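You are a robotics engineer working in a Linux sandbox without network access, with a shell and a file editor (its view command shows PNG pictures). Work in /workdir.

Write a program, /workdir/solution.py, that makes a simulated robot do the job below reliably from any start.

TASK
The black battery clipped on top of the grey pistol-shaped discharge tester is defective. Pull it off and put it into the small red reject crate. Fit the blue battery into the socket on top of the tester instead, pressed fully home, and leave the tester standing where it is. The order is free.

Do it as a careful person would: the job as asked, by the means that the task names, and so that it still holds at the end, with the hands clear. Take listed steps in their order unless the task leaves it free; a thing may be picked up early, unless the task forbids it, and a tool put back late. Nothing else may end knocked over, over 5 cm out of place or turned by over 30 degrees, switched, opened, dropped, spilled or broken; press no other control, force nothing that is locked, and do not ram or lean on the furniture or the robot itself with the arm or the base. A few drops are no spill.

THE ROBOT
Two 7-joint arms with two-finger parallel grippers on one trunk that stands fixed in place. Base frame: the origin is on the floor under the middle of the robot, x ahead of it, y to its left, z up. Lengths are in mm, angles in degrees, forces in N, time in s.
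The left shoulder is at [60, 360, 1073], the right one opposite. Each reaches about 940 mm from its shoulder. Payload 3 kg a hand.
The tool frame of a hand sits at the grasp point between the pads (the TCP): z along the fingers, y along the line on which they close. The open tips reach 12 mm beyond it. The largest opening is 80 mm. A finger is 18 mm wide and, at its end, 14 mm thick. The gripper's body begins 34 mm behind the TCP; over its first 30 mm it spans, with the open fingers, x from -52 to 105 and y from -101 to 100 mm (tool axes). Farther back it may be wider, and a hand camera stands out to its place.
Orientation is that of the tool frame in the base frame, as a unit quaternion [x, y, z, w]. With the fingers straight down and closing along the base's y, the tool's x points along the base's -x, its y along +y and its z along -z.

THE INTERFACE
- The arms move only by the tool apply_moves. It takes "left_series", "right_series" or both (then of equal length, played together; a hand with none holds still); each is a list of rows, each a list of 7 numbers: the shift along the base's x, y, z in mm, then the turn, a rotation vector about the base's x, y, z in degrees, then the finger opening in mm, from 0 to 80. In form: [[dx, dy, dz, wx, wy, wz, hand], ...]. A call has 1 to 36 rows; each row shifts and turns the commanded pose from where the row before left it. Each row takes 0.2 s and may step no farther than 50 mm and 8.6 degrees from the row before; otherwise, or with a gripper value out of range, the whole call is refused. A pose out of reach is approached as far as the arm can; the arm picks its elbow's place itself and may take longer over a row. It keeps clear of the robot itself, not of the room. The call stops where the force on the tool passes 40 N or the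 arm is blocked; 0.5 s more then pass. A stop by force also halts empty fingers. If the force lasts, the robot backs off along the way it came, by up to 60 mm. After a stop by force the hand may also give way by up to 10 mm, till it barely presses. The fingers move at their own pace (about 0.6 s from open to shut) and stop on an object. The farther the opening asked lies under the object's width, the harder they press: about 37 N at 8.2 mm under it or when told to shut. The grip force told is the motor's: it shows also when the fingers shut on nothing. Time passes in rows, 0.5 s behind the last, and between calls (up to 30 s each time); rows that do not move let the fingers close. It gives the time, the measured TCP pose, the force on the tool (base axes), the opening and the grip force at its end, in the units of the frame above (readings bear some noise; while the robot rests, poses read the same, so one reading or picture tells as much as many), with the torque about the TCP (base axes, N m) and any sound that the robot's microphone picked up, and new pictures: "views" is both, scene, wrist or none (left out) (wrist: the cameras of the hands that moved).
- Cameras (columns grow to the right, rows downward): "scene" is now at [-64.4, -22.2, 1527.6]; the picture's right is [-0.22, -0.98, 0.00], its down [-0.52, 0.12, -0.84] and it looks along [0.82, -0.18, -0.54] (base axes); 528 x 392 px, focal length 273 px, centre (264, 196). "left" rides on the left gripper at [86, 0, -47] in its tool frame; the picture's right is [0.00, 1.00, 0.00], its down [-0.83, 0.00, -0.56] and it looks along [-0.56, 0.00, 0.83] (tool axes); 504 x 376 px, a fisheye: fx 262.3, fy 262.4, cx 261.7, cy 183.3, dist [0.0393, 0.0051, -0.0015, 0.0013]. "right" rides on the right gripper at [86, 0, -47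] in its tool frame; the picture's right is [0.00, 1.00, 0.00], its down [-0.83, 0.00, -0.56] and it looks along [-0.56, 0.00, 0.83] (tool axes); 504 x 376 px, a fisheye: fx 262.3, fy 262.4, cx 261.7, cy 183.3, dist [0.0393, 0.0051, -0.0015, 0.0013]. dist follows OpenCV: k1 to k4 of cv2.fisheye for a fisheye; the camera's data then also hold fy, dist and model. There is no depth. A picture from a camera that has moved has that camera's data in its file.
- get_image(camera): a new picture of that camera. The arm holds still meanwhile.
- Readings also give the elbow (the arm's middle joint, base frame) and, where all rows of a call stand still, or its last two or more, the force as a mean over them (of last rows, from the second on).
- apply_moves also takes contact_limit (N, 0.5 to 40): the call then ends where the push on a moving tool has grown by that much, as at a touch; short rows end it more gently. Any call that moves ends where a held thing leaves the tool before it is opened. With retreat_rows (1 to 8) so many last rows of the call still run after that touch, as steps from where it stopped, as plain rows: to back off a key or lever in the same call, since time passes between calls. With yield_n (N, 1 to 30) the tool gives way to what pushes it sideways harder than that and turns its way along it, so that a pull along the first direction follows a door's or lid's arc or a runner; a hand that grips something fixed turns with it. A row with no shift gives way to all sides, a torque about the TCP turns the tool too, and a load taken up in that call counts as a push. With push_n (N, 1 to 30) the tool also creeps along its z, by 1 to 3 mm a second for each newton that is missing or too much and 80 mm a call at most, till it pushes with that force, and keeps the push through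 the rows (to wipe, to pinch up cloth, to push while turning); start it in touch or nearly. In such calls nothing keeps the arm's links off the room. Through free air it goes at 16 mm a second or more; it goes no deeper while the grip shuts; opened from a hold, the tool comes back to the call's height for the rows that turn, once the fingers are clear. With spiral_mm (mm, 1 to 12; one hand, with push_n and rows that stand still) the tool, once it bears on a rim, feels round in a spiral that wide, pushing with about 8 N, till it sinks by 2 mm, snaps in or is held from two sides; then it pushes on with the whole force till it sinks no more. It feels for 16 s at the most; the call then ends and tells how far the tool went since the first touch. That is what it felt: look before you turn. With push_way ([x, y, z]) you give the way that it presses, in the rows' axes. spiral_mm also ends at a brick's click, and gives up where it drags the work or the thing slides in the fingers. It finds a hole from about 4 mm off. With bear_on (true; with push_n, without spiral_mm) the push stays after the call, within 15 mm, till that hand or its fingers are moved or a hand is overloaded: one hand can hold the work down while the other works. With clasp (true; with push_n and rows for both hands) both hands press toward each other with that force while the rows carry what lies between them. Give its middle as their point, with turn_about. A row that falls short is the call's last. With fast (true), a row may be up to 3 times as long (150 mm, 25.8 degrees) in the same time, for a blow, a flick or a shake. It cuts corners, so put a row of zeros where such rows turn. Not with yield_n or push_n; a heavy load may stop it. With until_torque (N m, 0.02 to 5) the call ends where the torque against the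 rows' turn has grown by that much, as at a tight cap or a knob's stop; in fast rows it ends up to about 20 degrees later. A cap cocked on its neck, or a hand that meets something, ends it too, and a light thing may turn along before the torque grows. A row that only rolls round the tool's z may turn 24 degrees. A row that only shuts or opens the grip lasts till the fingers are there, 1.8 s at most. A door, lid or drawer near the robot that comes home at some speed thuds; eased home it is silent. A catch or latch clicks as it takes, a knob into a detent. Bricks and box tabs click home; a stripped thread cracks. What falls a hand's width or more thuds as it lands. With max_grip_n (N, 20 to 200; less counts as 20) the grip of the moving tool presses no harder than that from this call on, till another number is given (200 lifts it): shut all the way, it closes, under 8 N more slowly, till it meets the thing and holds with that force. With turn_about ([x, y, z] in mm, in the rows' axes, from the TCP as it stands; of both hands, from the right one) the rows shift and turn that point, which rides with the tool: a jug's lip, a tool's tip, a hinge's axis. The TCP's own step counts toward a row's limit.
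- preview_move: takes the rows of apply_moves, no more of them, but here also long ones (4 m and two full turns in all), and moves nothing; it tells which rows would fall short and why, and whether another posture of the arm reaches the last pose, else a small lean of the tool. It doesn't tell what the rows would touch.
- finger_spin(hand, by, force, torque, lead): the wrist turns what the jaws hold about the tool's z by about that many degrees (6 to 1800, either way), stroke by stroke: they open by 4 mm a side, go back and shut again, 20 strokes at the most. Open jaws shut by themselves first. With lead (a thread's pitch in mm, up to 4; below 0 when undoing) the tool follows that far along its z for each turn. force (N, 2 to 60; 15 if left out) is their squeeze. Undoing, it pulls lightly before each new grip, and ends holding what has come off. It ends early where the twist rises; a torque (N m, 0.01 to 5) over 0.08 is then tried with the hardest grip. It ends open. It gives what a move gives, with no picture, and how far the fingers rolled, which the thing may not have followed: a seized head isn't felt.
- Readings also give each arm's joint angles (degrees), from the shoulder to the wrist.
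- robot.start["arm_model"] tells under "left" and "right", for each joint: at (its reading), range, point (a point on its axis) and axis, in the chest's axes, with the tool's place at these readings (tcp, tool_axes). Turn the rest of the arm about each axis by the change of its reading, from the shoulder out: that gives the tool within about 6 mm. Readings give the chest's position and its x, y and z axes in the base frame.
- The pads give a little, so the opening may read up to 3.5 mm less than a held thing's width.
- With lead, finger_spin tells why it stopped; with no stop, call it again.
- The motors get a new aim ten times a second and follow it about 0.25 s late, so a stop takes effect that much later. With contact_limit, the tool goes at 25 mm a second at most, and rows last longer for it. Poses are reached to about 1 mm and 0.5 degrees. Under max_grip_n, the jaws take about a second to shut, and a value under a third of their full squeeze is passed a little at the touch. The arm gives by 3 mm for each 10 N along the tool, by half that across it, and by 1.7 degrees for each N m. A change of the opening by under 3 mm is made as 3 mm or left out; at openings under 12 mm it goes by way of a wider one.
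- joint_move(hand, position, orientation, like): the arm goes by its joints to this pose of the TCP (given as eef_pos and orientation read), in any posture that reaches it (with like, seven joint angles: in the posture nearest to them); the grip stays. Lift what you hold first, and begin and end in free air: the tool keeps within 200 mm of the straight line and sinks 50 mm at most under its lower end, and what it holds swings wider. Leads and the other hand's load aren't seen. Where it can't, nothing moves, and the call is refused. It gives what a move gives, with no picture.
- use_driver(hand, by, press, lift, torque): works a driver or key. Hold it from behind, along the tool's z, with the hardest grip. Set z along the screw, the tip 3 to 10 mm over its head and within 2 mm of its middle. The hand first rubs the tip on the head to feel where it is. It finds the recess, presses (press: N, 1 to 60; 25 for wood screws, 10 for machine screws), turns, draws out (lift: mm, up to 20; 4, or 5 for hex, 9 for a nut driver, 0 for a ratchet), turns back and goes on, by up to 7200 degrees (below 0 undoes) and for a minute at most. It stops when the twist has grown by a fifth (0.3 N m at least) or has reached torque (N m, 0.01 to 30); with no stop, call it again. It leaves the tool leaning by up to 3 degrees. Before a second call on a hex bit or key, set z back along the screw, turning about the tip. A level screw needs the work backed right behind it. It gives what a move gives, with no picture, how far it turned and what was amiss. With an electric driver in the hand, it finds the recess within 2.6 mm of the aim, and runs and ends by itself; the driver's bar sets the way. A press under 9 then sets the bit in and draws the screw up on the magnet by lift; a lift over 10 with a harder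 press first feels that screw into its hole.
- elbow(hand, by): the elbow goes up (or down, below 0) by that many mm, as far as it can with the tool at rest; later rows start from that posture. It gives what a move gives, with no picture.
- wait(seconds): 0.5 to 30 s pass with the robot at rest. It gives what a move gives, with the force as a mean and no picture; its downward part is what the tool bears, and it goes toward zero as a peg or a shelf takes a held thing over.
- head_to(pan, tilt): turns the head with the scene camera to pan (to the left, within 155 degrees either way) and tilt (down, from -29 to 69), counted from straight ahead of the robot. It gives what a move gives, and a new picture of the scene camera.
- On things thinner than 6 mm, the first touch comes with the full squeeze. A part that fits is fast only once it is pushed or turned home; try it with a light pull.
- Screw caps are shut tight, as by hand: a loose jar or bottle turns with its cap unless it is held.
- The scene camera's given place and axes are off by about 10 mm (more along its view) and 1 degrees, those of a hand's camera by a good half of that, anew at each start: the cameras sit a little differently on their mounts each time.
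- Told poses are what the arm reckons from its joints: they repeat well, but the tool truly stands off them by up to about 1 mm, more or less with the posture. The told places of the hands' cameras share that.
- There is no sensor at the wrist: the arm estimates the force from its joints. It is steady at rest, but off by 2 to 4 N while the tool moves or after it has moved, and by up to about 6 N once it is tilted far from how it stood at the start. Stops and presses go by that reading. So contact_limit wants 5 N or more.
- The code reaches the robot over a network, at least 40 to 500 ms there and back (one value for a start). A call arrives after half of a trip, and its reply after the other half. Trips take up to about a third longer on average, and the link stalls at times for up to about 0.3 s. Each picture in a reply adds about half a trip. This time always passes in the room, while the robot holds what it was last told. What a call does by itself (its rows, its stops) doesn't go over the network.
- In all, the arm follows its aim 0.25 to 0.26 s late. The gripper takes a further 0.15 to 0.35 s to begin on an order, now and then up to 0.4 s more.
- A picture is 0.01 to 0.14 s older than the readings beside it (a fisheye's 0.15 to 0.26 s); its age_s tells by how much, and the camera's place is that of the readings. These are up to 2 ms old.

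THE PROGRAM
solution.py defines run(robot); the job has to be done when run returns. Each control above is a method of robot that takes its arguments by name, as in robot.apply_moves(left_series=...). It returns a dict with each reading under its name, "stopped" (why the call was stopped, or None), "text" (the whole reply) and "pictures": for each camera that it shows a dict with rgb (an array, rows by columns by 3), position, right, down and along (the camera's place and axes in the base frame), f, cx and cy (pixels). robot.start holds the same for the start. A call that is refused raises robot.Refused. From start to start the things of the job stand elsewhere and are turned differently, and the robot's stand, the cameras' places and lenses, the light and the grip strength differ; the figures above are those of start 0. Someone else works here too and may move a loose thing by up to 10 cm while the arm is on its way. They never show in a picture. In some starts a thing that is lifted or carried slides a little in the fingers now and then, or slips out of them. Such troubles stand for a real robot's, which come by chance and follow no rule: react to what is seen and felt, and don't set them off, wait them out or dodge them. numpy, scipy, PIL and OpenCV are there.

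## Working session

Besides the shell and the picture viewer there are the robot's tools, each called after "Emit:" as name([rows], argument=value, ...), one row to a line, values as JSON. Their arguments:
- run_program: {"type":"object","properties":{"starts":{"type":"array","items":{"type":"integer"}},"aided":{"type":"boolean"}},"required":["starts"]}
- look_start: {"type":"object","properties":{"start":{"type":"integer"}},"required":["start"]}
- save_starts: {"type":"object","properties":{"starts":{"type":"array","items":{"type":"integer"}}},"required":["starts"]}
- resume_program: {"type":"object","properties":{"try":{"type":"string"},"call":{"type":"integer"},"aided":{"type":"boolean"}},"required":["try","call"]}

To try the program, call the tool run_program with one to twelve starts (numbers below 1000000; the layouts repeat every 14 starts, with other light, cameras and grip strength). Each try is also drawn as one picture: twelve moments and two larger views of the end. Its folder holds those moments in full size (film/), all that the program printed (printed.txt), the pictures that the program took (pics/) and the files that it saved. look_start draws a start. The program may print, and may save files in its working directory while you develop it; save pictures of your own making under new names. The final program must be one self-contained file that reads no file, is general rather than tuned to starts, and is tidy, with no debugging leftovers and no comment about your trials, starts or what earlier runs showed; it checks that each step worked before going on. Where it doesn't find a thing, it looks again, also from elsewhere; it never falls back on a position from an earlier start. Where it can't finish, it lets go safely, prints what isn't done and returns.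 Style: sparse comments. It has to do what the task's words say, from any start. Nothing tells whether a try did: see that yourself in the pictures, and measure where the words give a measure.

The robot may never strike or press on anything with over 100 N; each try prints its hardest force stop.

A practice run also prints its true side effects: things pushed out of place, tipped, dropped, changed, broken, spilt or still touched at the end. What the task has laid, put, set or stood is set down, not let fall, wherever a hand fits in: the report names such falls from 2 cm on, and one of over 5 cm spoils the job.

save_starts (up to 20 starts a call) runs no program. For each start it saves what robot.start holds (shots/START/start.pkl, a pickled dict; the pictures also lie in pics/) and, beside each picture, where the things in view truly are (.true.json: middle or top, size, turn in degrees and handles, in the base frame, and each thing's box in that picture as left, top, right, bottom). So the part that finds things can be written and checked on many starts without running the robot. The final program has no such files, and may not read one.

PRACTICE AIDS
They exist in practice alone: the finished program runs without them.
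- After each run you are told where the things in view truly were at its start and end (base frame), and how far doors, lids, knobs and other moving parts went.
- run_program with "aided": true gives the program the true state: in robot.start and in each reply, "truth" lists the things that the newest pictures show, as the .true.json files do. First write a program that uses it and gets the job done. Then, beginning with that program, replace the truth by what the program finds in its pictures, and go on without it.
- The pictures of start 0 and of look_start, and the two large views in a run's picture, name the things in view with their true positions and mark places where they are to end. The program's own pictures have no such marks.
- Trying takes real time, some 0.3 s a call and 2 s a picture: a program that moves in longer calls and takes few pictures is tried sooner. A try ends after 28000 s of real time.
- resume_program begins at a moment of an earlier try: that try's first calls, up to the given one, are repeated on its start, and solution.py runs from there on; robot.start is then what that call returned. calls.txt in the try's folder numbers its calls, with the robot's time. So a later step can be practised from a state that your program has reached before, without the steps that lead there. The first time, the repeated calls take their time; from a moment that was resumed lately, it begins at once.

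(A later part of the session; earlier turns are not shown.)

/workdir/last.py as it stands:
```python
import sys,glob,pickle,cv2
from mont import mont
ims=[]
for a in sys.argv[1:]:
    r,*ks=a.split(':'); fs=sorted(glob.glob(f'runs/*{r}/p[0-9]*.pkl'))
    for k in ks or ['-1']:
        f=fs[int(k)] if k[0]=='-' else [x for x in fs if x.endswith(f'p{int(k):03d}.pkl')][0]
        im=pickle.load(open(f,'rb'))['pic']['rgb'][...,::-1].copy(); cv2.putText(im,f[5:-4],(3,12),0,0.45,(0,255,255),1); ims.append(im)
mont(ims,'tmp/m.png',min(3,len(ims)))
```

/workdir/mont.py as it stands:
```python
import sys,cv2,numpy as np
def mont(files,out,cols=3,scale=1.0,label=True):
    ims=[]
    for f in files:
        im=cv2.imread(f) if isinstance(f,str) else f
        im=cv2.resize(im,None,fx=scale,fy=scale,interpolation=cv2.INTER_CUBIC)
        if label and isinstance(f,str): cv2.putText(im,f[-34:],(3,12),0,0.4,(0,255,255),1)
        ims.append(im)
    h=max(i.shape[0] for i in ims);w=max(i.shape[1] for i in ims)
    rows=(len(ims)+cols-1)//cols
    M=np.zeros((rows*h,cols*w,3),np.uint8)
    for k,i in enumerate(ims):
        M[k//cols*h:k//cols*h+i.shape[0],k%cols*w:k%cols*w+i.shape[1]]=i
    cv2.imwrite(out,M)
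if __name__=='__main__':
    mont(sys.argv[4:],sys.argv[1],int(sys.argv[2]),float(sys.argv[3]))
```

```bash
cd /workdir; cp solution.py tmp/sol_016.py; grep -m1 -B22 SETBACK runs/016_start13/log.txt | grep -v '#.* t[0-9]' | cut -c1-130; grep -B2 -A2 "push_n=30" runs/016_start5/log.txt | cut -c6-190;  grep -A4 -B2 -E "slipped" runs/016_start8/log.txt | grep -E "plan_path|left the" | cut -c1-120; grep "see_battery blue" runs/016_start8/log.txt | cut -c1-80; grep -c push_n=30 runs/016*/log.txt | cut -c10- | xargs; grep -h check_tester runs/016*/log.txt | sed 's/.*ERR//' | xargs; n=$(grep -m1 -B3 SETBACK runs/016_start13/log.txt | grep -o '#[0-9]* image' | grep -o '[0-9]*'); python3 last.py 016_start13:$n:-2:-1
```

```text
   plan_path ([ 380.  420. 1303.    0.    0.    0.]) 0.0s
  plan_path ([501. 237. 950. 111.   0.   0.]) 0.0s
      #71 image right
      free [ -2.    4.6 -12. ] 0.6
  see_battery blue Box([503.5 222.3 813. ] 210.7) ERR [ 2.  -1.6  0. ] -0.3 tilt 0 0.3s
  park left
  plan_path ([522. 201. 950. -49.   0.   0.]) 0.0s
      #74 image right
      free [  3.1  -2.9 -11.9] 0.5
  see_battery blue Box([510.7 222.  813. ] 210.7) ERR [-4.   2.4  0. ] -0.3 tilt 0 0.3s
  park left
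  plan_path ([526. 228. 925.  31.   0.   0.]) 0.0s
      #77 image right
  see_battery blue None 1.2s
SETBACK the blue battery is not where it should be ['fetch', 'calibrate']
 #85 t161.2 l n1 [ 686.1 -215.4 1084.4] F [-1.   0.9 -3.5] g 49.8 
 #86 t164.1 l n19 [ 686.  -215.5 1075.9] F [-0.7  1.3 -0.4] g 49.8 contact_limit=7 stopped in row 10 (left hand): the force on the tool changed by as muc
 #87 t166.2 l n6 [ 685.9 -214.8 1074.2] F [-0.2  2.3 26.4] g 49.8 push_n=30  heard: snap
 #88 t168.3 l n6 [ 686.2 -215.2 1074.3] F [-2.5  3.1  1.6] g 49.8 push_n=3 
go left Box([ 686.1 -216.  1063. ] 112.7)
      #114 t182.6 r n4 [543.7 143.8 858.6] F [ 1.8 -0.7 -0.7] g 0.0 stopped in row 4 (right hand): the held thing left t
 plan_path ([ 787. -142. 1232.    5.   20.    0.]) 0.9s
      #133 t209.8 r n22 [ 630.8   33.6 1000.3] F [0.6 0.3 0.6] g 10.4 stopped in row 9 (right hand): the held thing left
 see_battery blue Box([549.8 144.8 813. ] 12.7) ERR [-1.7 -1.8  0. ] -0.3 tilt 0
  see_battery blue Box([549.3 147.1 813. ] 12.8) ERR [-1.6  0.4  0. ] -0.2 tilt 
  see_battery blue Box([549.9 145.7 813. ] 12.8) ERR [-1.4 -1.   0. ] -0.2 tilt 
 see_battery blue Box([544.  143.8 813. ] 15.5) ERR [-1.9  0.4  0. ] -0.5 tilt 0
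  see_battery blue Box([544.  143.7 813. ] 15.4) ERR [-2.   0.2  0. ] -0.6 tilt 
  see_battery blue Box([544.3 142.6 813. ] 14.8) ERR [-2.  -0.9  0. ] -1.2 tilt 
 see_battery blue Box([610.7  53.2 813. ] 19.2) ERR [-1.1  0.6  0. ] 0.2 tilt 0 
  see_battery blue Box([610.8  52.7 813. ] 19.1) ERR [-1.2  0.1  0. ] 0.1 tilt 0
  see_battery blue Box([611.5  51.7 813. ] 18.6) ERR [-0.9 -1.1  0. ] -0.4 tilt 
   see_battery blue Box([ 841.9 -137.  1063. ] 4.9) ERR [-1.1  1.   0. ] -0.1 ti
start0/log.txt:1 start11/log.txt:1 start12/log.txt:1 start13/log.txt:0 start2/log.txt:1 start3/log.txt:1 start4/log.txt:1 start5/log.txt:1 start8/log.txt:2 start9/log.txt:1
[-1.4 0.6 0. ] 1.0 0.0s [ 2.3 -0.2 0. ] -0.9 0.0s [-0.1 0.8 0. ] 0.8 0.0s [1. 0.2 0. ] 0.6 0.0s [-1.2 0.9 0. ] -0.3 0.0s [ 0.4 -0.8 0. ] -0.4 0.0s [-1. 1.3 0. ] -1.3 0.0s [-1.3 -1.3 0. ] -0.1 0.0s [-0.2 -0.5 0. ] -0.0 0.0s
```

View /workdir/tmp/m.png

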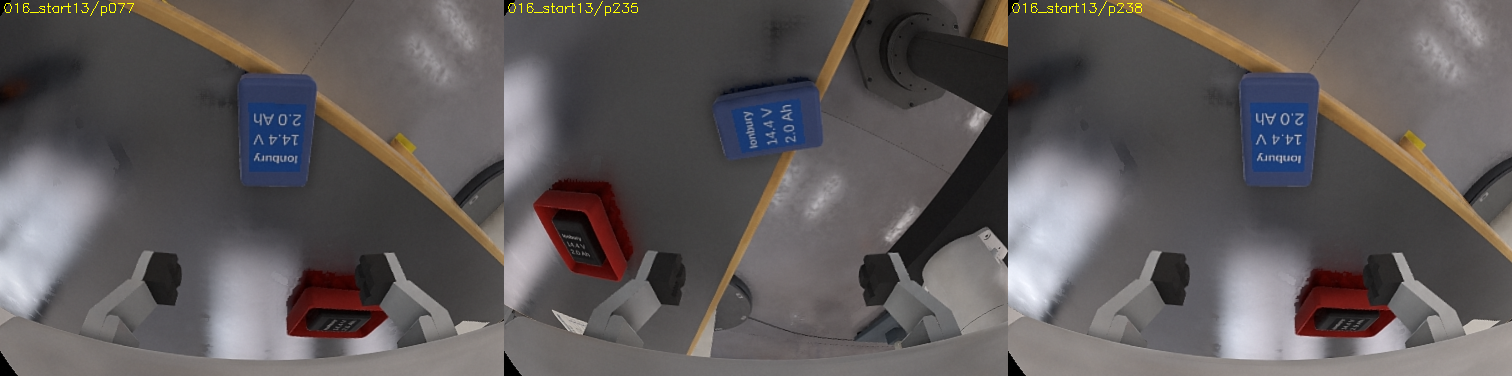

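```bash
cd /workdir && wc -l parts/* && cat mk.sh && cat parts/1_geometry.py parts/2_print.py parts/3_vision.py
```

```text
  169 parts/1_geometry.py
   45 parts/2_print.py
  170 parts/3_vision.py
  133 parts/4_find.py
  122 parts/5_arm.py
  276 parts/6_plan.py
  167 parts/7_look.py
  285 parts/8_job.py
 1367 total
#!/bin/bash
cd /workdir
if [ "$1" = final ]; then cat parts/[1-9]*.py > solution.py; else cat parts/[1-9]*.py dev_tail.py $1 > solution.py; fi
python3 -m py_compile solution.py && wc -l solution.py
"""Swap the discharge tester's black battery for the blue one.

Lengths are mm, angles degrees. A hand pose is [x, y, z, heading, tilt, roll]: the fingers
point down, lean toward the heading by the tilt and close across it.
"""
import contextlib
import itertools

import cv2
import numpy as np
from scipy.optimize import least_squares
from scipy.spatial.transform import Rotation

BENCH = 800.0
HOUSING_TOP = BENCH + 250.0
CRATE_FLOOR = BENCH + 4.0
BATTERY = np.array([80.0, 50.0, 26.0])
HOUSING = np.array([150.0, 75.0, 85.0])
CRATE = np.array([130.0, 90.0, 30.0])
GRIP_DEPTH = 16.0
CAMERA = np.array([86.0, 0.0, -47.0])
UP = np.array([0.0, 0.0, 1.0])


class Setback(Exception):
    """A step did not work; the job goes on from a fresh look."""


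def first(pair):
    return pair[0]


def wrap(angle, period=360.0):
    return (angle + period / 2) % period - period / 2


def unit(v):
    return v / (np.linalg.norm(v, axis=-1, keepdims=True) + 1e-9)


def across(v, axis):
    return v - np.sum(v * axis, axis=-1, keepdims=True) * axis


def yaw_axes(heading):
    c, s = np.cos(np.radians(heading)), np.sin(np.radians(heading))
    return np.array([[c, -s, 0.0], [s, c, 0.0], [0.0, 0.0, 1.0]])


def tool_axes(pose):
    angles = np.stack([pose[..., 3], pose[..., 5], 180 - pose[..., 4]], axis=-1)
    return Rotation.from_euler("ZXY", angles, degrees=True).as_matrix()


def make_pose(point, heading, tilt=0.0):
    return np.array([*point, heading, tilt, 0.0])


def shifted(pose, shift):
    return pose + np.r_[shift, 0.0, 0.0, 0.0]


def hover(pose, back=45.0):
    return shifted(pose, 8 * UP - back * tool_axes(pose)[:, 2])


def tip_height(tilt):
    """How far the lowest corner of the fingertips lies under the TCP."""
    return 12 * np.cos(np.radians(tilt)) + 9 * abs(np.sin(np.radians(tilt)))


def line(a, b, step=20.0, turn=7.0):
    count = max(1.0, np.linalg.norm(b[:3] - a[:3]) / step, np.linalg.norm(b[3:] - a[3:]) / turn)
    return np.linspace(a, b, int(np.ceil(count)) + 1)[1:]


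class Box:
    """An upright box; its first side runs along the heading."""

    def __init__(self, centre, heading, size):
        self.centre = np.array(centre, float)
        self.heading = float(heading)
        self.size = np.array(size, float)
        self.axes = yaw_axes(heading)
        self.top = self.centre + UP * self.size[2] / 2

    def local(self, points):
        return (points - self.centre) @ self.axes

    def world(self, points):
        return self.centre + np.asarray(points, float) @ self.axes.T

    def moved(self, dx, dy, turn=0.0):
        return Box(self.centre + [dx, dy, 0.0], self.heading + turn, self.size)

    def distance(self, points, dims=3):
        out = (np.abs(self.local(points)) - self.size / 2)[..., :dims]
        return np.linalg.norm(np.maximum(out, 0), axis=-1) + np.minimum(out.max(axis=-1), 0)


def tester_parts(housing):
    """Housing, nose, probe, knobs, handle with trigger, and foot."""
    parts = [((95, 0, 0), (42, 46, 46)), ((142, 0, 0), (54, 10, 10)),
             ((-87, 0, -22), (26, 66, 26)), ((-16, 0, -110), (66, 36, 136)),
             ((-5, 0, -192.5), (134, 90, 30))]
    return [housing] + [Box(housing.world(at), housing.heading, size) for at, size in parts]


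def hand_spheres():
    """Spheres (x, y, z, radius) in tool axes that cover the hand without its fingers."""
    palm = itertools.product((-16, 16), np.linspace(-93, 93, 9), (-42, -70, -100), [8])
    block = itertools.product([-44], (-36, -12, 12, 36), (-42, -65), [8])
    rest = [(*CAMERA, 19), (58, 0, -66, 14), (0, 0, -135, 62), (0, 0, -185, 62), (0, 0, -245, 62)]
    return np.array([*palm, *block, *rest], float)


def finger_spheres(opening):
    return np.array([(0, side * (opening / 2 + out), z, radius) for side in (-1, 1)
                     for out, z, radius in ((7, 3, 9), (8, -10, 10), (15, -25, 11))], float)


class Reach:
    """Elbow-up kinematics of one arm."""
    UPPER, FORE, ELBOW_OFFSET, WRIST_OFFSET, TOOL = 326.6, 392.8, 82.5, 88.0, 207.0
    TWIST = (-108.0, 198.0)
    HAND = hand_spheres()

    def __init__(self, shoulder):
        self.shoulder = np.array(shoulder, float)
        self.side = np.sign(self.shoulder[1])

    def bearing(self, points):
        d = points[..., :2] - self.shoulder[:2]
        return np.degrees(np.arctan2(d[..., 1], d[..., 0]))

    def pose(self, point, heading, tilt=0.0):
        """The pose with its heading counted the way the last joint can turn."""
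        middle = self.bearing(point) - self.side * np.mean(self.TWIST)
        return make_pose(point, middle + wrap(heading - middle), tilt)

    def solve(self, poses):
        """Spare reach (negative past a joint's range) and spheres covering hand and forearm."""
        axes = tool_axes(poses)
        along = axes[:, :, 2]
        flange = poses[:, :3] - self.TOOL * along
        knuckle = self.shoulder + 300 * UP
        for _ in range(4):
            offset = unit(across(knuckle - flange, along))
            wrist = flange + self.WRIST_OFFSET * offset
            span = np.linalg.norm(wrist - self.shoulder, axis=1, keepdims=True)
            ahead = (wrist - self.shoulder) / span
            above = unit(across(UP, ahead))
            run = (span ** 2 + self.UPPER ** 2 - self.FORE ** 2) / (2 * span)
            elbow = self.shoulder + run * ahead + np.sqrt(np.maximum(self.UPPER ** 2 - run ** 2, 0)) * above
            knuckle = elbow + self.ELBOW_OFFSET * above
        rough = -self.side * (poses[:, 3] - self.bearing(poses))
        in_tool = np.einsum("ni,nij->nj", offset, axes)
        twist = rough + wrap(-self.side * np.degrees(np.arctan2(in_tool[:, 1], in_tool[:, 0])) - rough)
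        bent = np.linalg.norm(across(knuckle - flange, along), axis=1) > 60
        usable = (twist > self.TWIST[0]) & (twist < self.TWIST[1]) & bent & (span[:, 0] > 330)
        spare = np.where(usable, self.UPPER + self.FORE - span[:, 0], -100.0)
        fork = 72 * np.cross(along, offset)
        back = unit(knuckle - wrist)
        centres = [wrist + d * back for d in (0, 70, 140, 210, 280)] + [elbow]
        centres += [wrist + d * back + s * fork for d in (0, 70, 140) for s in (-1, 1)]
        radii = np.r_[self.HAND[:, 3], [68] * 5, 85, [52] * 6]
        hand = poses[:, None, :3] + np.einsum("nij,kj->nki", axes, self.HAND[:, :3])
        return spare, np.concatenate([hand, np.stack(centres, axis=1)], axis=1), radii

SHADES = " .:-=+*#%@"
# The print in the middle of a battery's top, one sign a millimetre.
PRINT = """
|                                    |
|                .                   |
|   =:          -*.                  |
|  .#= -=- .--=.=%==..- :: ---- .-   |
|  .#==#=#==%+%==%=#+=#.**:%*+#.+#.  |
|  .#+#+ ##=#.+++%.+#+#.#*:%:.#=*=   |
|  .#+*+.#*=* =*+%.+#+%:##:%: +##:   |
|  .#==#*#-=* =+=%+#=-%*%*:#. :@*    |
|   :. :-: .. ...::-. --:: :  -%-    |
|                            :*+.    |
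|                             :      |
|                                    |
|                                    |
|                                    |
|                                    |
|     .      .                       |
|   .=*.    =*       ==    =-   :+.  |
|   =*#:   :#%.     :##.   +*   +#.  |
|   .:*:  .++#.    .++*    :#: .#=   |
|    .*:  =+:#.    +=-*     *+ -#.   |
|    .#: :*--#:   -#:-*.    -#.++    |
|    .#: =#+*@=   +#+#%=    .#=*:    |
|   :=#=:.::=%:.+..::=#:     +#+     |
|   -+**=   .+ .+:   .=      :+:     |
|    ....                            |
|                                    |
|                                    |
|                                    |
|                                    |
|    ..        .             .       |
|   -**+.    :+*=.     .+:  -+       |
|  .*+=#+   .#+-*=     +%+  =*::.    |
|  .-  +*   -#. =*    :*+#. -#=++.   |
|     :*=   =*  -*.   =*.*= -%-:*-   |
|    -+=.   =*  :*.  .##=** -*. *=   |
|   -#-     =#. -*.  -%%##%--*  *=   |
|  :#*-:: :.:#=:*+   **...++-*  +=   |
|  :##**=.=: =***:  .+-   -+-=  =-   |
|   ::::. .   ...    .     :..  ..   |
|                                    |
"""

LABEL = np.float32([[SHADES.index(sign) / 9 for sign in row[1:-1]] for row in PRINT.strip().split("\n")])
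LABEL_OFFSET = np.array([0.7, 0.0])
LABEL_MARKS = np.array([[-12, -9, 0], [-12, 9, 0], [12, 9, 0], [12, -9, 0]], float)


def blur(image, sigma):
    return cv2.GaussianBlur(image, (0, 0), sigma)


class View:
    """A picture with its camera, corrected by a mount error (shift, turn, zoom)."""

    def __init__(self, picture, mount=np.zeros(7)):
        told = np.column_stack([picture["right"], picture["down"], picture["along"]])
        self.picture = picture
        self.position = picture["position"] + told @ mount[:3]
        self.axes = told @ Rotation.from_rotvec(mount[3:6], degrees=True).as_matrix()
        self.focal = np.array([picture["f"], picture.get("fy", picture["f"])]) * (1 + mount[6])
        self.middle = np.array([picture["cx"], picture["cy"]])

    def project(self, points):
        d = (points - self.position) @ self.axes
        if self.picture.get("model") == "fisheye":
            radius = np.linalg.norm(d[..., :2], axis=-1) + 1e-9
            angle = np.arctan2(radius, d[..., 2])
            scale = angle * np.polyval([*self.picture["dist"][::-1], 1.0], angle ** 2) / radius
        else:
            scale = 1 / np.maximum(d[..., 2], 1.0)
        return self.middle + self.focal * d[..., :2] * scale[..., None]

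    def blur_at(self, point):
        """About how many mm of a level surface one pixel smears."""
        d = point - self.position
        far = np.linalg.norm(d)
        return far / self.focal[0] * np.sqrt(far / max(abs(d[2]), 1.0))


class Patch:
    """A view, colour-balanced and laid onto a plane; rows run along the first axis."""

    def __init__(self, view, origin, axes, half, pitch):
        self.origin, self.axes, self.pitch = np.asarray(origin, float), axes, pitch
        shape = np.round(2 * np.asarray(half) / pitch).astype(int)
        self.mid = (shape - 1) / 2
        pixels = view.project(self.point(np.moveaxis(np.indices(shape), 0, -1))).astype(np.float32)
        rgb = view.picture["rgb"]
        balanced = np.float32(100.0 * rgb / (np.median(rgb[::4, ::4], axis=(0, 1)) + 1))
        self.rgb = cv2.remap(balanced, pixels, None, cv2.INTER_CUBIC, borderMode=cv2.BORDER_REPLICATE).clip(0)
        self.seen = np.all((pixels > 1) & (pixels < np.array(rgb.shape[1::-1]) - 2), axis=-1)

    def point(self, cells):
        return self.origin + ((np.asarray(cells) - self.mid) * self.pitch) @ self.axes[:, :2].T

    def cell(self, points):
        return (points - self.origin) @ self.axes[:, :2] / self.pitch + self.mid


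def ramp(value, low, high):
    return np.clip((value - low) / (high - low), 0, 1)


def blueness(rgb):
    return ramp((rgb[..., 2] - rgb[..., 0]) / (rgb[..., 2] + 60), 0.2, 0.36)


def redness(rgb):
    return ramp((rgb[..., 0] - rgb[..., 1:].max(axis=-1)) / (rgb[..., 0] + 30), 0.2, 0.5)


def yellowness(rgb):
    return ramp((rgb[..., :2].min(axis=-1) - rgb[..., 2]) / (rgb[..., 0] + 30), 0.1, 0.22)


def darkness(rgb):
    return ramp(rgb.max(axis=-1), 75, 45)


def label_candidates(view, middle, radius, blue, count=3, pitch=1.5):
    """Likely places of a battery whose label lies at the height of middle, best first."""
    patch = Patch(view, middle, np.eye(3), (radius, radius), pitch)
    image = blur(patch.rgb[..., 0], 1.0)
    allowed = patch.seen & ((blur(blueness(patch.rgb), 12 / pitch) > 0.35) == blue)
    soft = blur(np.pad(LABEL, ((10, 10), (3, 3))), np.hypot(pitch, 0.8 * view.blur_at(middle)))
    centre = (np.array(soft.shape[::-1]) - 1) / 2
    side = 2 * int(37 / pitch) + 1
    headings = np.arange(0, 360, 7.5)
    scores = []
    for heading in headings:
        warp = cv2.getRotationMatrix2D(centre, heading, 1 / pitch)
        warp[:, 2] += side // 2 - centre
        model, mask = (cv2.warpAffine(part, warp, (side, side)) for part in (soft, np.ones_like(soft)))
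        model -= mask * model.sum() / mask.sum()
        mean, power = (cv2.filter2D(part, -1, mask / mask.sum()) for part in (image, image ** 2))
        spread = np.sqrt(mask.sum() * (np.maximum(power - mean ** 2, 0) + 36))
        scores.append(allowed * cv2.filter2D(image, -1, model / np.linalg.norm(model)) / spread)
    which = np.argmax(scores, axis=0)
    return [Box(patch.point(cell) - UP * BATTERY[2] / 2, headings[which[cell]], BATTERY)
            for _, cell in peaks(np.max(scores, axis=0), 0.5, count, side // 3)]


def peaks(score, least, count, apart):
    score, found = score.copy(), []
    while len(found) < count and score.max() > least:
        cell = np.unravel_index(np.argmax(score), score.shape)
        found.append((score[cell], cell))
        cv2.circle(score, (int(cell[1]), int(cell[0])), apart, 0, -1)
    return found


def match_label(view, origin, axes, slack=6.0):
    """Correlation and pixels of the label's marks near a guessed place."""
    label = cv2.resize(np.pad(LABEL, ((3, 3), (0, 0))), None, fx=2, fy=2, interpolation=cv2.INTER_CUBIC)
    mid = (np.array(label.shape) - 1) / 2 - 2 * LABEL_OFFSET
    patch = Patch(view, origin, axes, np.array(label.shape) / 4 + slack, 0.5)
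    image = np.ascontiguousarray(patch.rgb[..., 0])
    smear = 1.4 * np.sqrt(max(view.blur_at(origin) ** 2 - 0.25, 0.0))
    corner = cv2.minMaxLoc(cv2.matchTemplate(blur(image, 3), blur(label, 3), cv2.TM_CCOEFF_NORMED))[3]
    warp = np.float32([[1, 0, corner[0]], [0, 1, corner[1]], [0, 0, 1]])
    try:
        for sigma in (3.0, 1.2):
            score, warp = cv2.findTransformECC(blur(label, np.hypot(sigma, smear)), blur(image, sigma), warp,
                                               cv2.MOTION_HOMOGRAPHY, (3, 50, 1e-5), None, 1)
    except cv2.error:
        return 0.0, None
    cells = cv2.perspectiveTransform((2 * LABEL_MARKS[None, :, :2] + mid)[..., ::-1].copy(), warp)[0, :, ::-1]
    if not np.abs((cells - cells.mean(axis=0)) / 2 - LABEL_MARKS[:, :2]).max() < 4:
        return 0.0, None
    return score, view.project(patch.point(cells))


def read_label(view, top, blue, radius=150.0):
    """The upright battery whose label lies near a point, and the pixels of the label's marks."""
    for box in label_candidates(view, top, radius, blue):
        ways = [box, box.moved(0, 0, 180)]
        score, pixels, box = max(((*match_label(view, way.top, way.axes), way) for way in ways), key=first)
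        if score > 0.85:
            return place_label(view, box, pixels), pixels
    return None, None


def label_pixels(view, box):
    return view.project(box.top + LABEL_MARKS @ box.axes.T)


def place_label(view, box, pixels):
    fit = least_squares(lambda move: (label_pixels(view, box.moved(*move)) - pixels).ravel(), np.zeros(3))
    return box.moved(*fit.x)


def label_in_space(view, box, pixels):
    """The battery at the height that its label's size tells, and its lean."""
    def misfit(change):
        axes = Rotation.from_rotvec(change[3:], degrees=True).as_matrix() @ box.axes
        return np.r_[(view.project(box.top + change[:3] + LABEL_MARKS @ axes.T) - pixels).ravel(), change[3:] / 100]

    change = least_squares(misfit, np.zeros(6)).x
    return Box(box.centre + change[:3], box.heading + change[5], BATTERY), np.hypot(*change[3:5])


def mount_error(box, sightings):
    """A hand camera's mount error from one label seen from several sides; None if the views disagree."""
    doubt = np.array([6.0, 6.0, 10.0, 0.7, 0.7, 0.7, 0.01])

    def misfit(values):
        errors = [label_pixels(View(picture, values[:7]), box.moved(*values[7:])) - pixels
                  for picture, pixels in sightings]
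        return np.r_[values[:7] / doubt, np.ravel(errors) / 0.5]

    fit = least_squares(misfit, np.zeros(10))
    return fit.x[:7] if np.abs(fit.fun).max() < 5 else None
```

```bash
cd /workdir && cat parts/4_find.py parts/5_arm.py
```

```text
def silhouette(view, box, radius, count=80):
    """Points and normals of a rounded box's outline, cast onto the plane of its top."""
    corners = np.array(list(itertools.product((-1, 1), repeat=3))) * (box.size / 2 - radius)
    ball = unit(np.array(list(itertools.product(range(-2, 3), repeat=3)), float))
    rays = box.world((corners[:, None] + radius * ball).reshape(-1, 3)) - view.position
    flat = view.position + rays * (box.top[2] - view.position[2]) / rays[:, 2:]
    ring = flat[cv2.convexHull(np.float32(flat[:, :2]), returnPoints=False)[:, 0]]
    sides = np.roll(ring, -1, axis=0) - ring
    run = np.r_[0, np.cumsum(np.linalg.norm(sides, axis=1))]
    at = (np.arange(count) + 0.5) * run[-1] / count
    side = np.searchsorted(run, at) - 1
    return ring[side] + unit(sides[side]) * (at - run[side])[:, None], np.cross(unit(sides[side]), UP)


class Edges:
    """The edges in a view, laid onto the plane of a box's top."""

    def __init__(self, view, top, reach, feature=None):
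        self.view, self.patch = view, Patch(view, top, np.eye(3), (reach, reach), 1.0)
        image = feature(self.patch.rgb) if feature else np.log(self.patch.rgb + 25)
        gx, gy = (np.atleast_3d(g) * self.patch.seen[..., None] for g in np.gradient(blur(image, 1.0), axis=(0, 1)))
        self.power = np.mean(gx * gx + gy * gy, axis=-1)
        self.grain = np.stack([np.mean(gx * gx - gy * gy, axis=-1), np.mean(2 * gx * gy, axis=-1)], axis=-1)
        self.sure = self.grain / (self.power[..., None] + 0.02 ** 2)

    @staticmethod
    def doubled(normals):
        return np.column_stack([normals[:, 0] ** 2 - normals[:, 1] ** 2, 2 * normals[:, 0] * normals[:, 1]])

    def profiles(self, field, points, normals, steps):
        cells = self.patch.cell(points[:, None] + steps[:, None] * normals[:, None])
        values = cv2.remap(field, np.float32(cells[..., ::-1]), None, cv2.INTER_LINEAR)
        return np.sum(values * self.doubled(normals)[:, None], axis=-1)

    def settle(self, box, radius):
        """(share of the outline seen, box) after moving the box onto the edges near it."""
        for slack in (6.0, 4.0, 2.5, 2.5):
            points, normals = silhouette(self.view, box, radius)
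            steps = np.arange(-slack, slack + 0.1, 0.25)
            nearest = np.argmax(self.profiles(self.grain, points, normals, steps), axis=1)
            weight = self.profiles(self.sure, points, normals, steps)[np.arange(len(points)), nearest].clip(0)
            slopes = np.column_stack([normals[:, :2], np.radians(np.cross(points - box.top, normals)[:, 2])])
            fit = least_squares(lambda move: np.r_[weight * (slopes @ move - steps[nearest]), move / 20],
                                np.zeros(3), loss="soft_l1", f_scale=0.4)
            box = box.moved(*fit.x)
        return np.mean(weight * (np.abs(slopes @ fit.x - steps[nearest]) < 1.8)), box

    def search(self, box, radius, count=3):
        """Likely (share, box) for a box of this size anywhere in reach, best first."""
        turns = np.arange(-90, 90, 5.0)
        scores = []
        for turn in turns:
            points, normals = silhouette(self.view, box.moved(0, 0, turn), radius, 300)
            cells = np.round((points - box.top)[:, :2]).astype(int)
            half = np.abs(cells).max() + 6
            kernel = np.zeros((2 * half + 1, 2 * half + 1, 2), np.float32)
            kernel[cells[:, 0] + half, cells[:, 1] + half] = self.doubled(normals) / len(cells)
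            scores.append(blur(sum(cv2.filter2D(self.sure[..., k], -1, kernel[..., k], borderType=cv2.BORDER_CONSTANT)
                                   for k in range(2)), 1.5))
        which = np.argmax(scores, axis=0)
        guesses = [box.moved(*(self.patch.point(cell) - box.top)[:2], turns[which[cell]])
                   for _, cell in peaks(np.max(scores, axis=0), 0.1, count, 12)]
        return sorted((self.settle(guess, radius) for guess in guesses), key=first, reverse=True)


def top_face(view, box):
    patch = Patch(view, box.top, box.axes, box.size[:2] / 2 - 6, 2.0)
    return patch.rgb[patch.seen] if patch.seen.any() else np.full((1, 3), 100.0)


def battery_by_outline(view, ground, blue):
    """A battery that lies near a point, flat or on its side or end."""
    found = []
    for size in (BATTERY, BATTERY[[0, 2, 1]], BATTERY[[2, 1, 0]]):
        guess = Box(ground + UP * size[2] / 2, 0, size)
        for share, box in Edges(view, guess.top, 150).search(guess, 4.0):
            face = top_face(view, box)
            coloured = blueness(face).mean() > 0.5 if blue else np.median(face.max(axis=1)) < 75
            if share > 0.62 and coloured:
                found.append((share - size[2] / 400, box))
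    return max(found, key=first, default=(0, None))[1]


class Overview:
    """What several wide views agree on."""
    PITCH = 5.0

    def __init__(self, views):
        self.views = views

    def layer(self, feature, height, spread):
        """A patch over the whole bench, and each view's feature there (masked where unseen)."""
        patches = [Patch(view, [740, 0, height], np.eye(3), (380, 720), self.PITCH) for view in self.views]
        values = [blur(feature(patch.rgb), spread / self.PITCH) for patch in patches]
        return patches[0], np.ma.array(values, mask=[~patch.seen for patch in patches])

    def edge(self):
        patch, wood = self.layer(yellowness, BENCH, 4)
        rows = wood.filled(0).mean(axis=(0, 2))
        return patch.point((np.argmax(rows), 0))[0] if rows.max() > 0.12 else None

    def stand(self, edge):
        """The wooden stand and the tall plate in it."""
        patch, wood = self.layer(yellowness, BENCH + 20, 8)
        solid = np.ma.median(wood, axis=0).filled(0) > 0.7
        solid[:int(patch.cell(np.array([edge + 40, 0, 0]))[0])] = False
        _, labels, stats, _ = cv2.connectedComponentsWithStats(np.uint8(solid))
        big = [k for k in range(1, len(stats)) if stats[k, cv2.CC_STAT_AREA] * self.PITCH ** 2 > 2500]
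        if not big:
            return []
        points = patch.point(np.argwhere(np.isin(labels, big)))
        inner = points[np.argmin(np.abs(points[:, 1])), 1]
        x, y = points[:, 0].min() + 260, inner + 85 * np.sign(inner)
        return [Box([x, y, BENCH + 25], 0, (530, 180, 50)), Box([x, y, BENCH + 275], 0, (510, 30, 550))]

    def lead(self):
        patch, yellow = self.layer(yellowness, BENCH, 8)
        return patch.point(np.argwhere(np.ma.median(yellow, axis=0).filled(0) > 0.08))[::3]

    def testers(self):
        """Places where a dark foot, handle and battery line up."""
        layers = [self.layer(darkness, BENCH + height, spread)
                  for height, spread in ((20, 20), (25, 12), (70, 8), (120, 8), (263, 12))]
        score = np.mean([values.mean(axis=0).filled(0) for _, values in layers], axis=0)
        return [layers[-1][0].point(cell) for _, cell in peaks(score, 0.25, 3, 25)]

    def spots(self, feature, height, spread, agreed=False):
        """Places where any view, or most views, show the feature."""
        patch, values = self.layer(feature, height, spread)
        score = np.ma.median(values, axis=0) if agreed else (values.max(axis=0) + values.mean(axis=0)) / 2
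        return [patch.point(cell) for _, cell in peaks(score.filled(0), 0.3, 12, int(spread))]

class Arm(Reach):
    """One arm with its gripper and camera."""

    def __init__(self, robot, name, sounds):
        start = robot.start
        super().__init__(np.add(start["chest position"], start["arm_model"][name]["point"][1]))
        self.robot, self.name, self.sounds = robot, name, sounds
        self.home = make_pose(self.shoulder + [320, self.side * 60, 230], 0.0)
        self.mount = np.zeros(7)
        self.opening = 80.0
        self.load = None
        self.aim = self.home
        self.read(start)
        self.aim = self.at

    def read(self, reply):
        heading, roll, pitch = Rotation.from_quat(reply[f"{self.name}_orientation"]).as_euler("ZXY", degrees=True)
        heading = self.aim[3] + wrap(heading - self.aim[3])
        self.at = np.array([*reply[f"{self.name}_eef_pos"], heading, wrap(180 - pitch), roll])
        self.gap = reply[f"{self.name}_finger_gap"]
        self.lift = reply.get(f"{self.name}_mean force", reply[f"{self.name}_wrist_force"])[2]
        if reply.get("heard"):
            self.sounds.append(str(reply["heard"]))

    def follow(self, poses, opening=None, **options):
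        """Go through the poses, one a row; False if the arm was stopped or fell short."""
        if opening is not None:
            self.opening = float(opening)
        for row in range(0, len(poses), 24):
            chain = np.vstack([self.aim, poses[row:row + 24]])
            turns = Rotation.from_matrix(tool_axes(chain))
            rows = np.column_stack([np.diff(chain[:, :3], axis=0),
                                    (turns[1:] * turns[:-1].inv()).as_rotvec(degrees=True),
                                    np.full(len(chain) - 1, self.opening)])
            reply = self.robot.apply_moves(**{f"{self.name}_series": rows.tolist()}, **options)
            self.read(reply)
            cut_short = bool(reply["stopped"]) or "out of reach" in reply["text"]
            self.aim = self.at if cut_short or "push_n" in options else chain[-1]
            if self.load and self.gap < self.load.width - 8:
                battery, self.load = self.load.battery, None
                battery.lost_at = self.at[:3]
                raise Setback(f"the {battery.name} battery slipped out of the fingers")
            if cut_short:
                return False
        return True

    def go(self, pose, step=20.0, **options):
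        return self.follow(line(self.aim, pose, step), **options)

    def stay(self, rows=2, **options):
        return self.follow(np.tile(self.aim, (rows, 1)), **options)

    def arrive(self, pose, step=20.0, tolerance=2.0, **options):
        """Go straight to a pose in free air and check that the hand is there."""
        for _ in range(3):
            if not self.go(pose, step, **options):
                raise Setback(f"the {self.name} hand was held up on its way")
            if np.linalg.norm(self.at[:3] - pose[:3]) < tolerance and np.abs(self.at[3:] - pose[3:]).max() < 1:
                return
            self.aim = self.at
        if np.linalg.norm(self.at[:3] - pose[:3]) > 3:
            raise Setback(f"the {self.name} hand did not get where it should")

    def feel_to(self, pose, step=5.0, limit=10):
        """Go slowly; True if the hand meets something on the way."""
        return not self.go(pose, step, contact_limit=limit)

    def touch_down(self, depth):
        return self.feel_to(shifted(self.aim, -depth * UP), 1.2, 7)

    def press(self, force):
        self.stay(6, push_n=force, push_way=[0, 0, -1])

    def grip(self, opening):
        self.stay(1, opening=opening)

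    def loosen(self):
        """Open by a hair, as far as the gripper's play allows; False if it keeps its hold."""
        held = self.gap
        asked = held + 3.2
        for _ in range(5):
            self.grip(asked)
            if 0.4 < self.gap - held < 2.8:
                return True
            asked += 0.5 if self.gap - held < 1 else -0.5
            self.grip(0)
        return False

    def look(self):
        self.stay(1)
        return View(self.robot.get_image(camera=self.name)["pictures"][self.name], self.mount)


class Battery:
    def __init__(self, name):
        self.name, self.blue = name, name == "blue"
        self.box = self.lost_at = self.view = self.pixels = self.fall_toward = None
        self.label_up, self.level, self.done = True, True, False


class Load:
    """A held battery and how it sits in the hand."""

    def __init__(self, battery, pose, stopover=None, tip=0.0):
        tool = tool_axes(pose)
        heading = pose[3] + 180 * round(wrap(battery.box.heading - pose[3]) / 180)
        self.battery, self.stopover, self.size = battery, stopover, battery.box.size
        self.tilt = pose[4] + tip
        self.width, self.setbacks = self.size[1], 0
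        self.centre = (battery.box.centre - pose[:3]) @ tool * [1, 0, 1]
        self.axes = tool.T @ yaw_axes(heading)

    def spheres(self):
        spots = np.array(list(itertools.product((-1, 0, 1), (-1, 1), (-1, 1)))) * (self.size / 2 - 12)
        return np.column_stack([self.centre + spots @ self.axes.T, np.full(len(spots), 16)])

    def hand_pose(self, arm, point, heading, tilt):
        """The pose that holds the battery's middle over a point, its lowest edge at that height."""
        tool = tool_axes(make_pose(point, heading, tilt))
        height = np.abs(tool @ self.axes)[2] @ (self.size / 2 - 4) + 4
        return arm.pose(point + height * UP - tool @ self.centre, heading, tilt)
```

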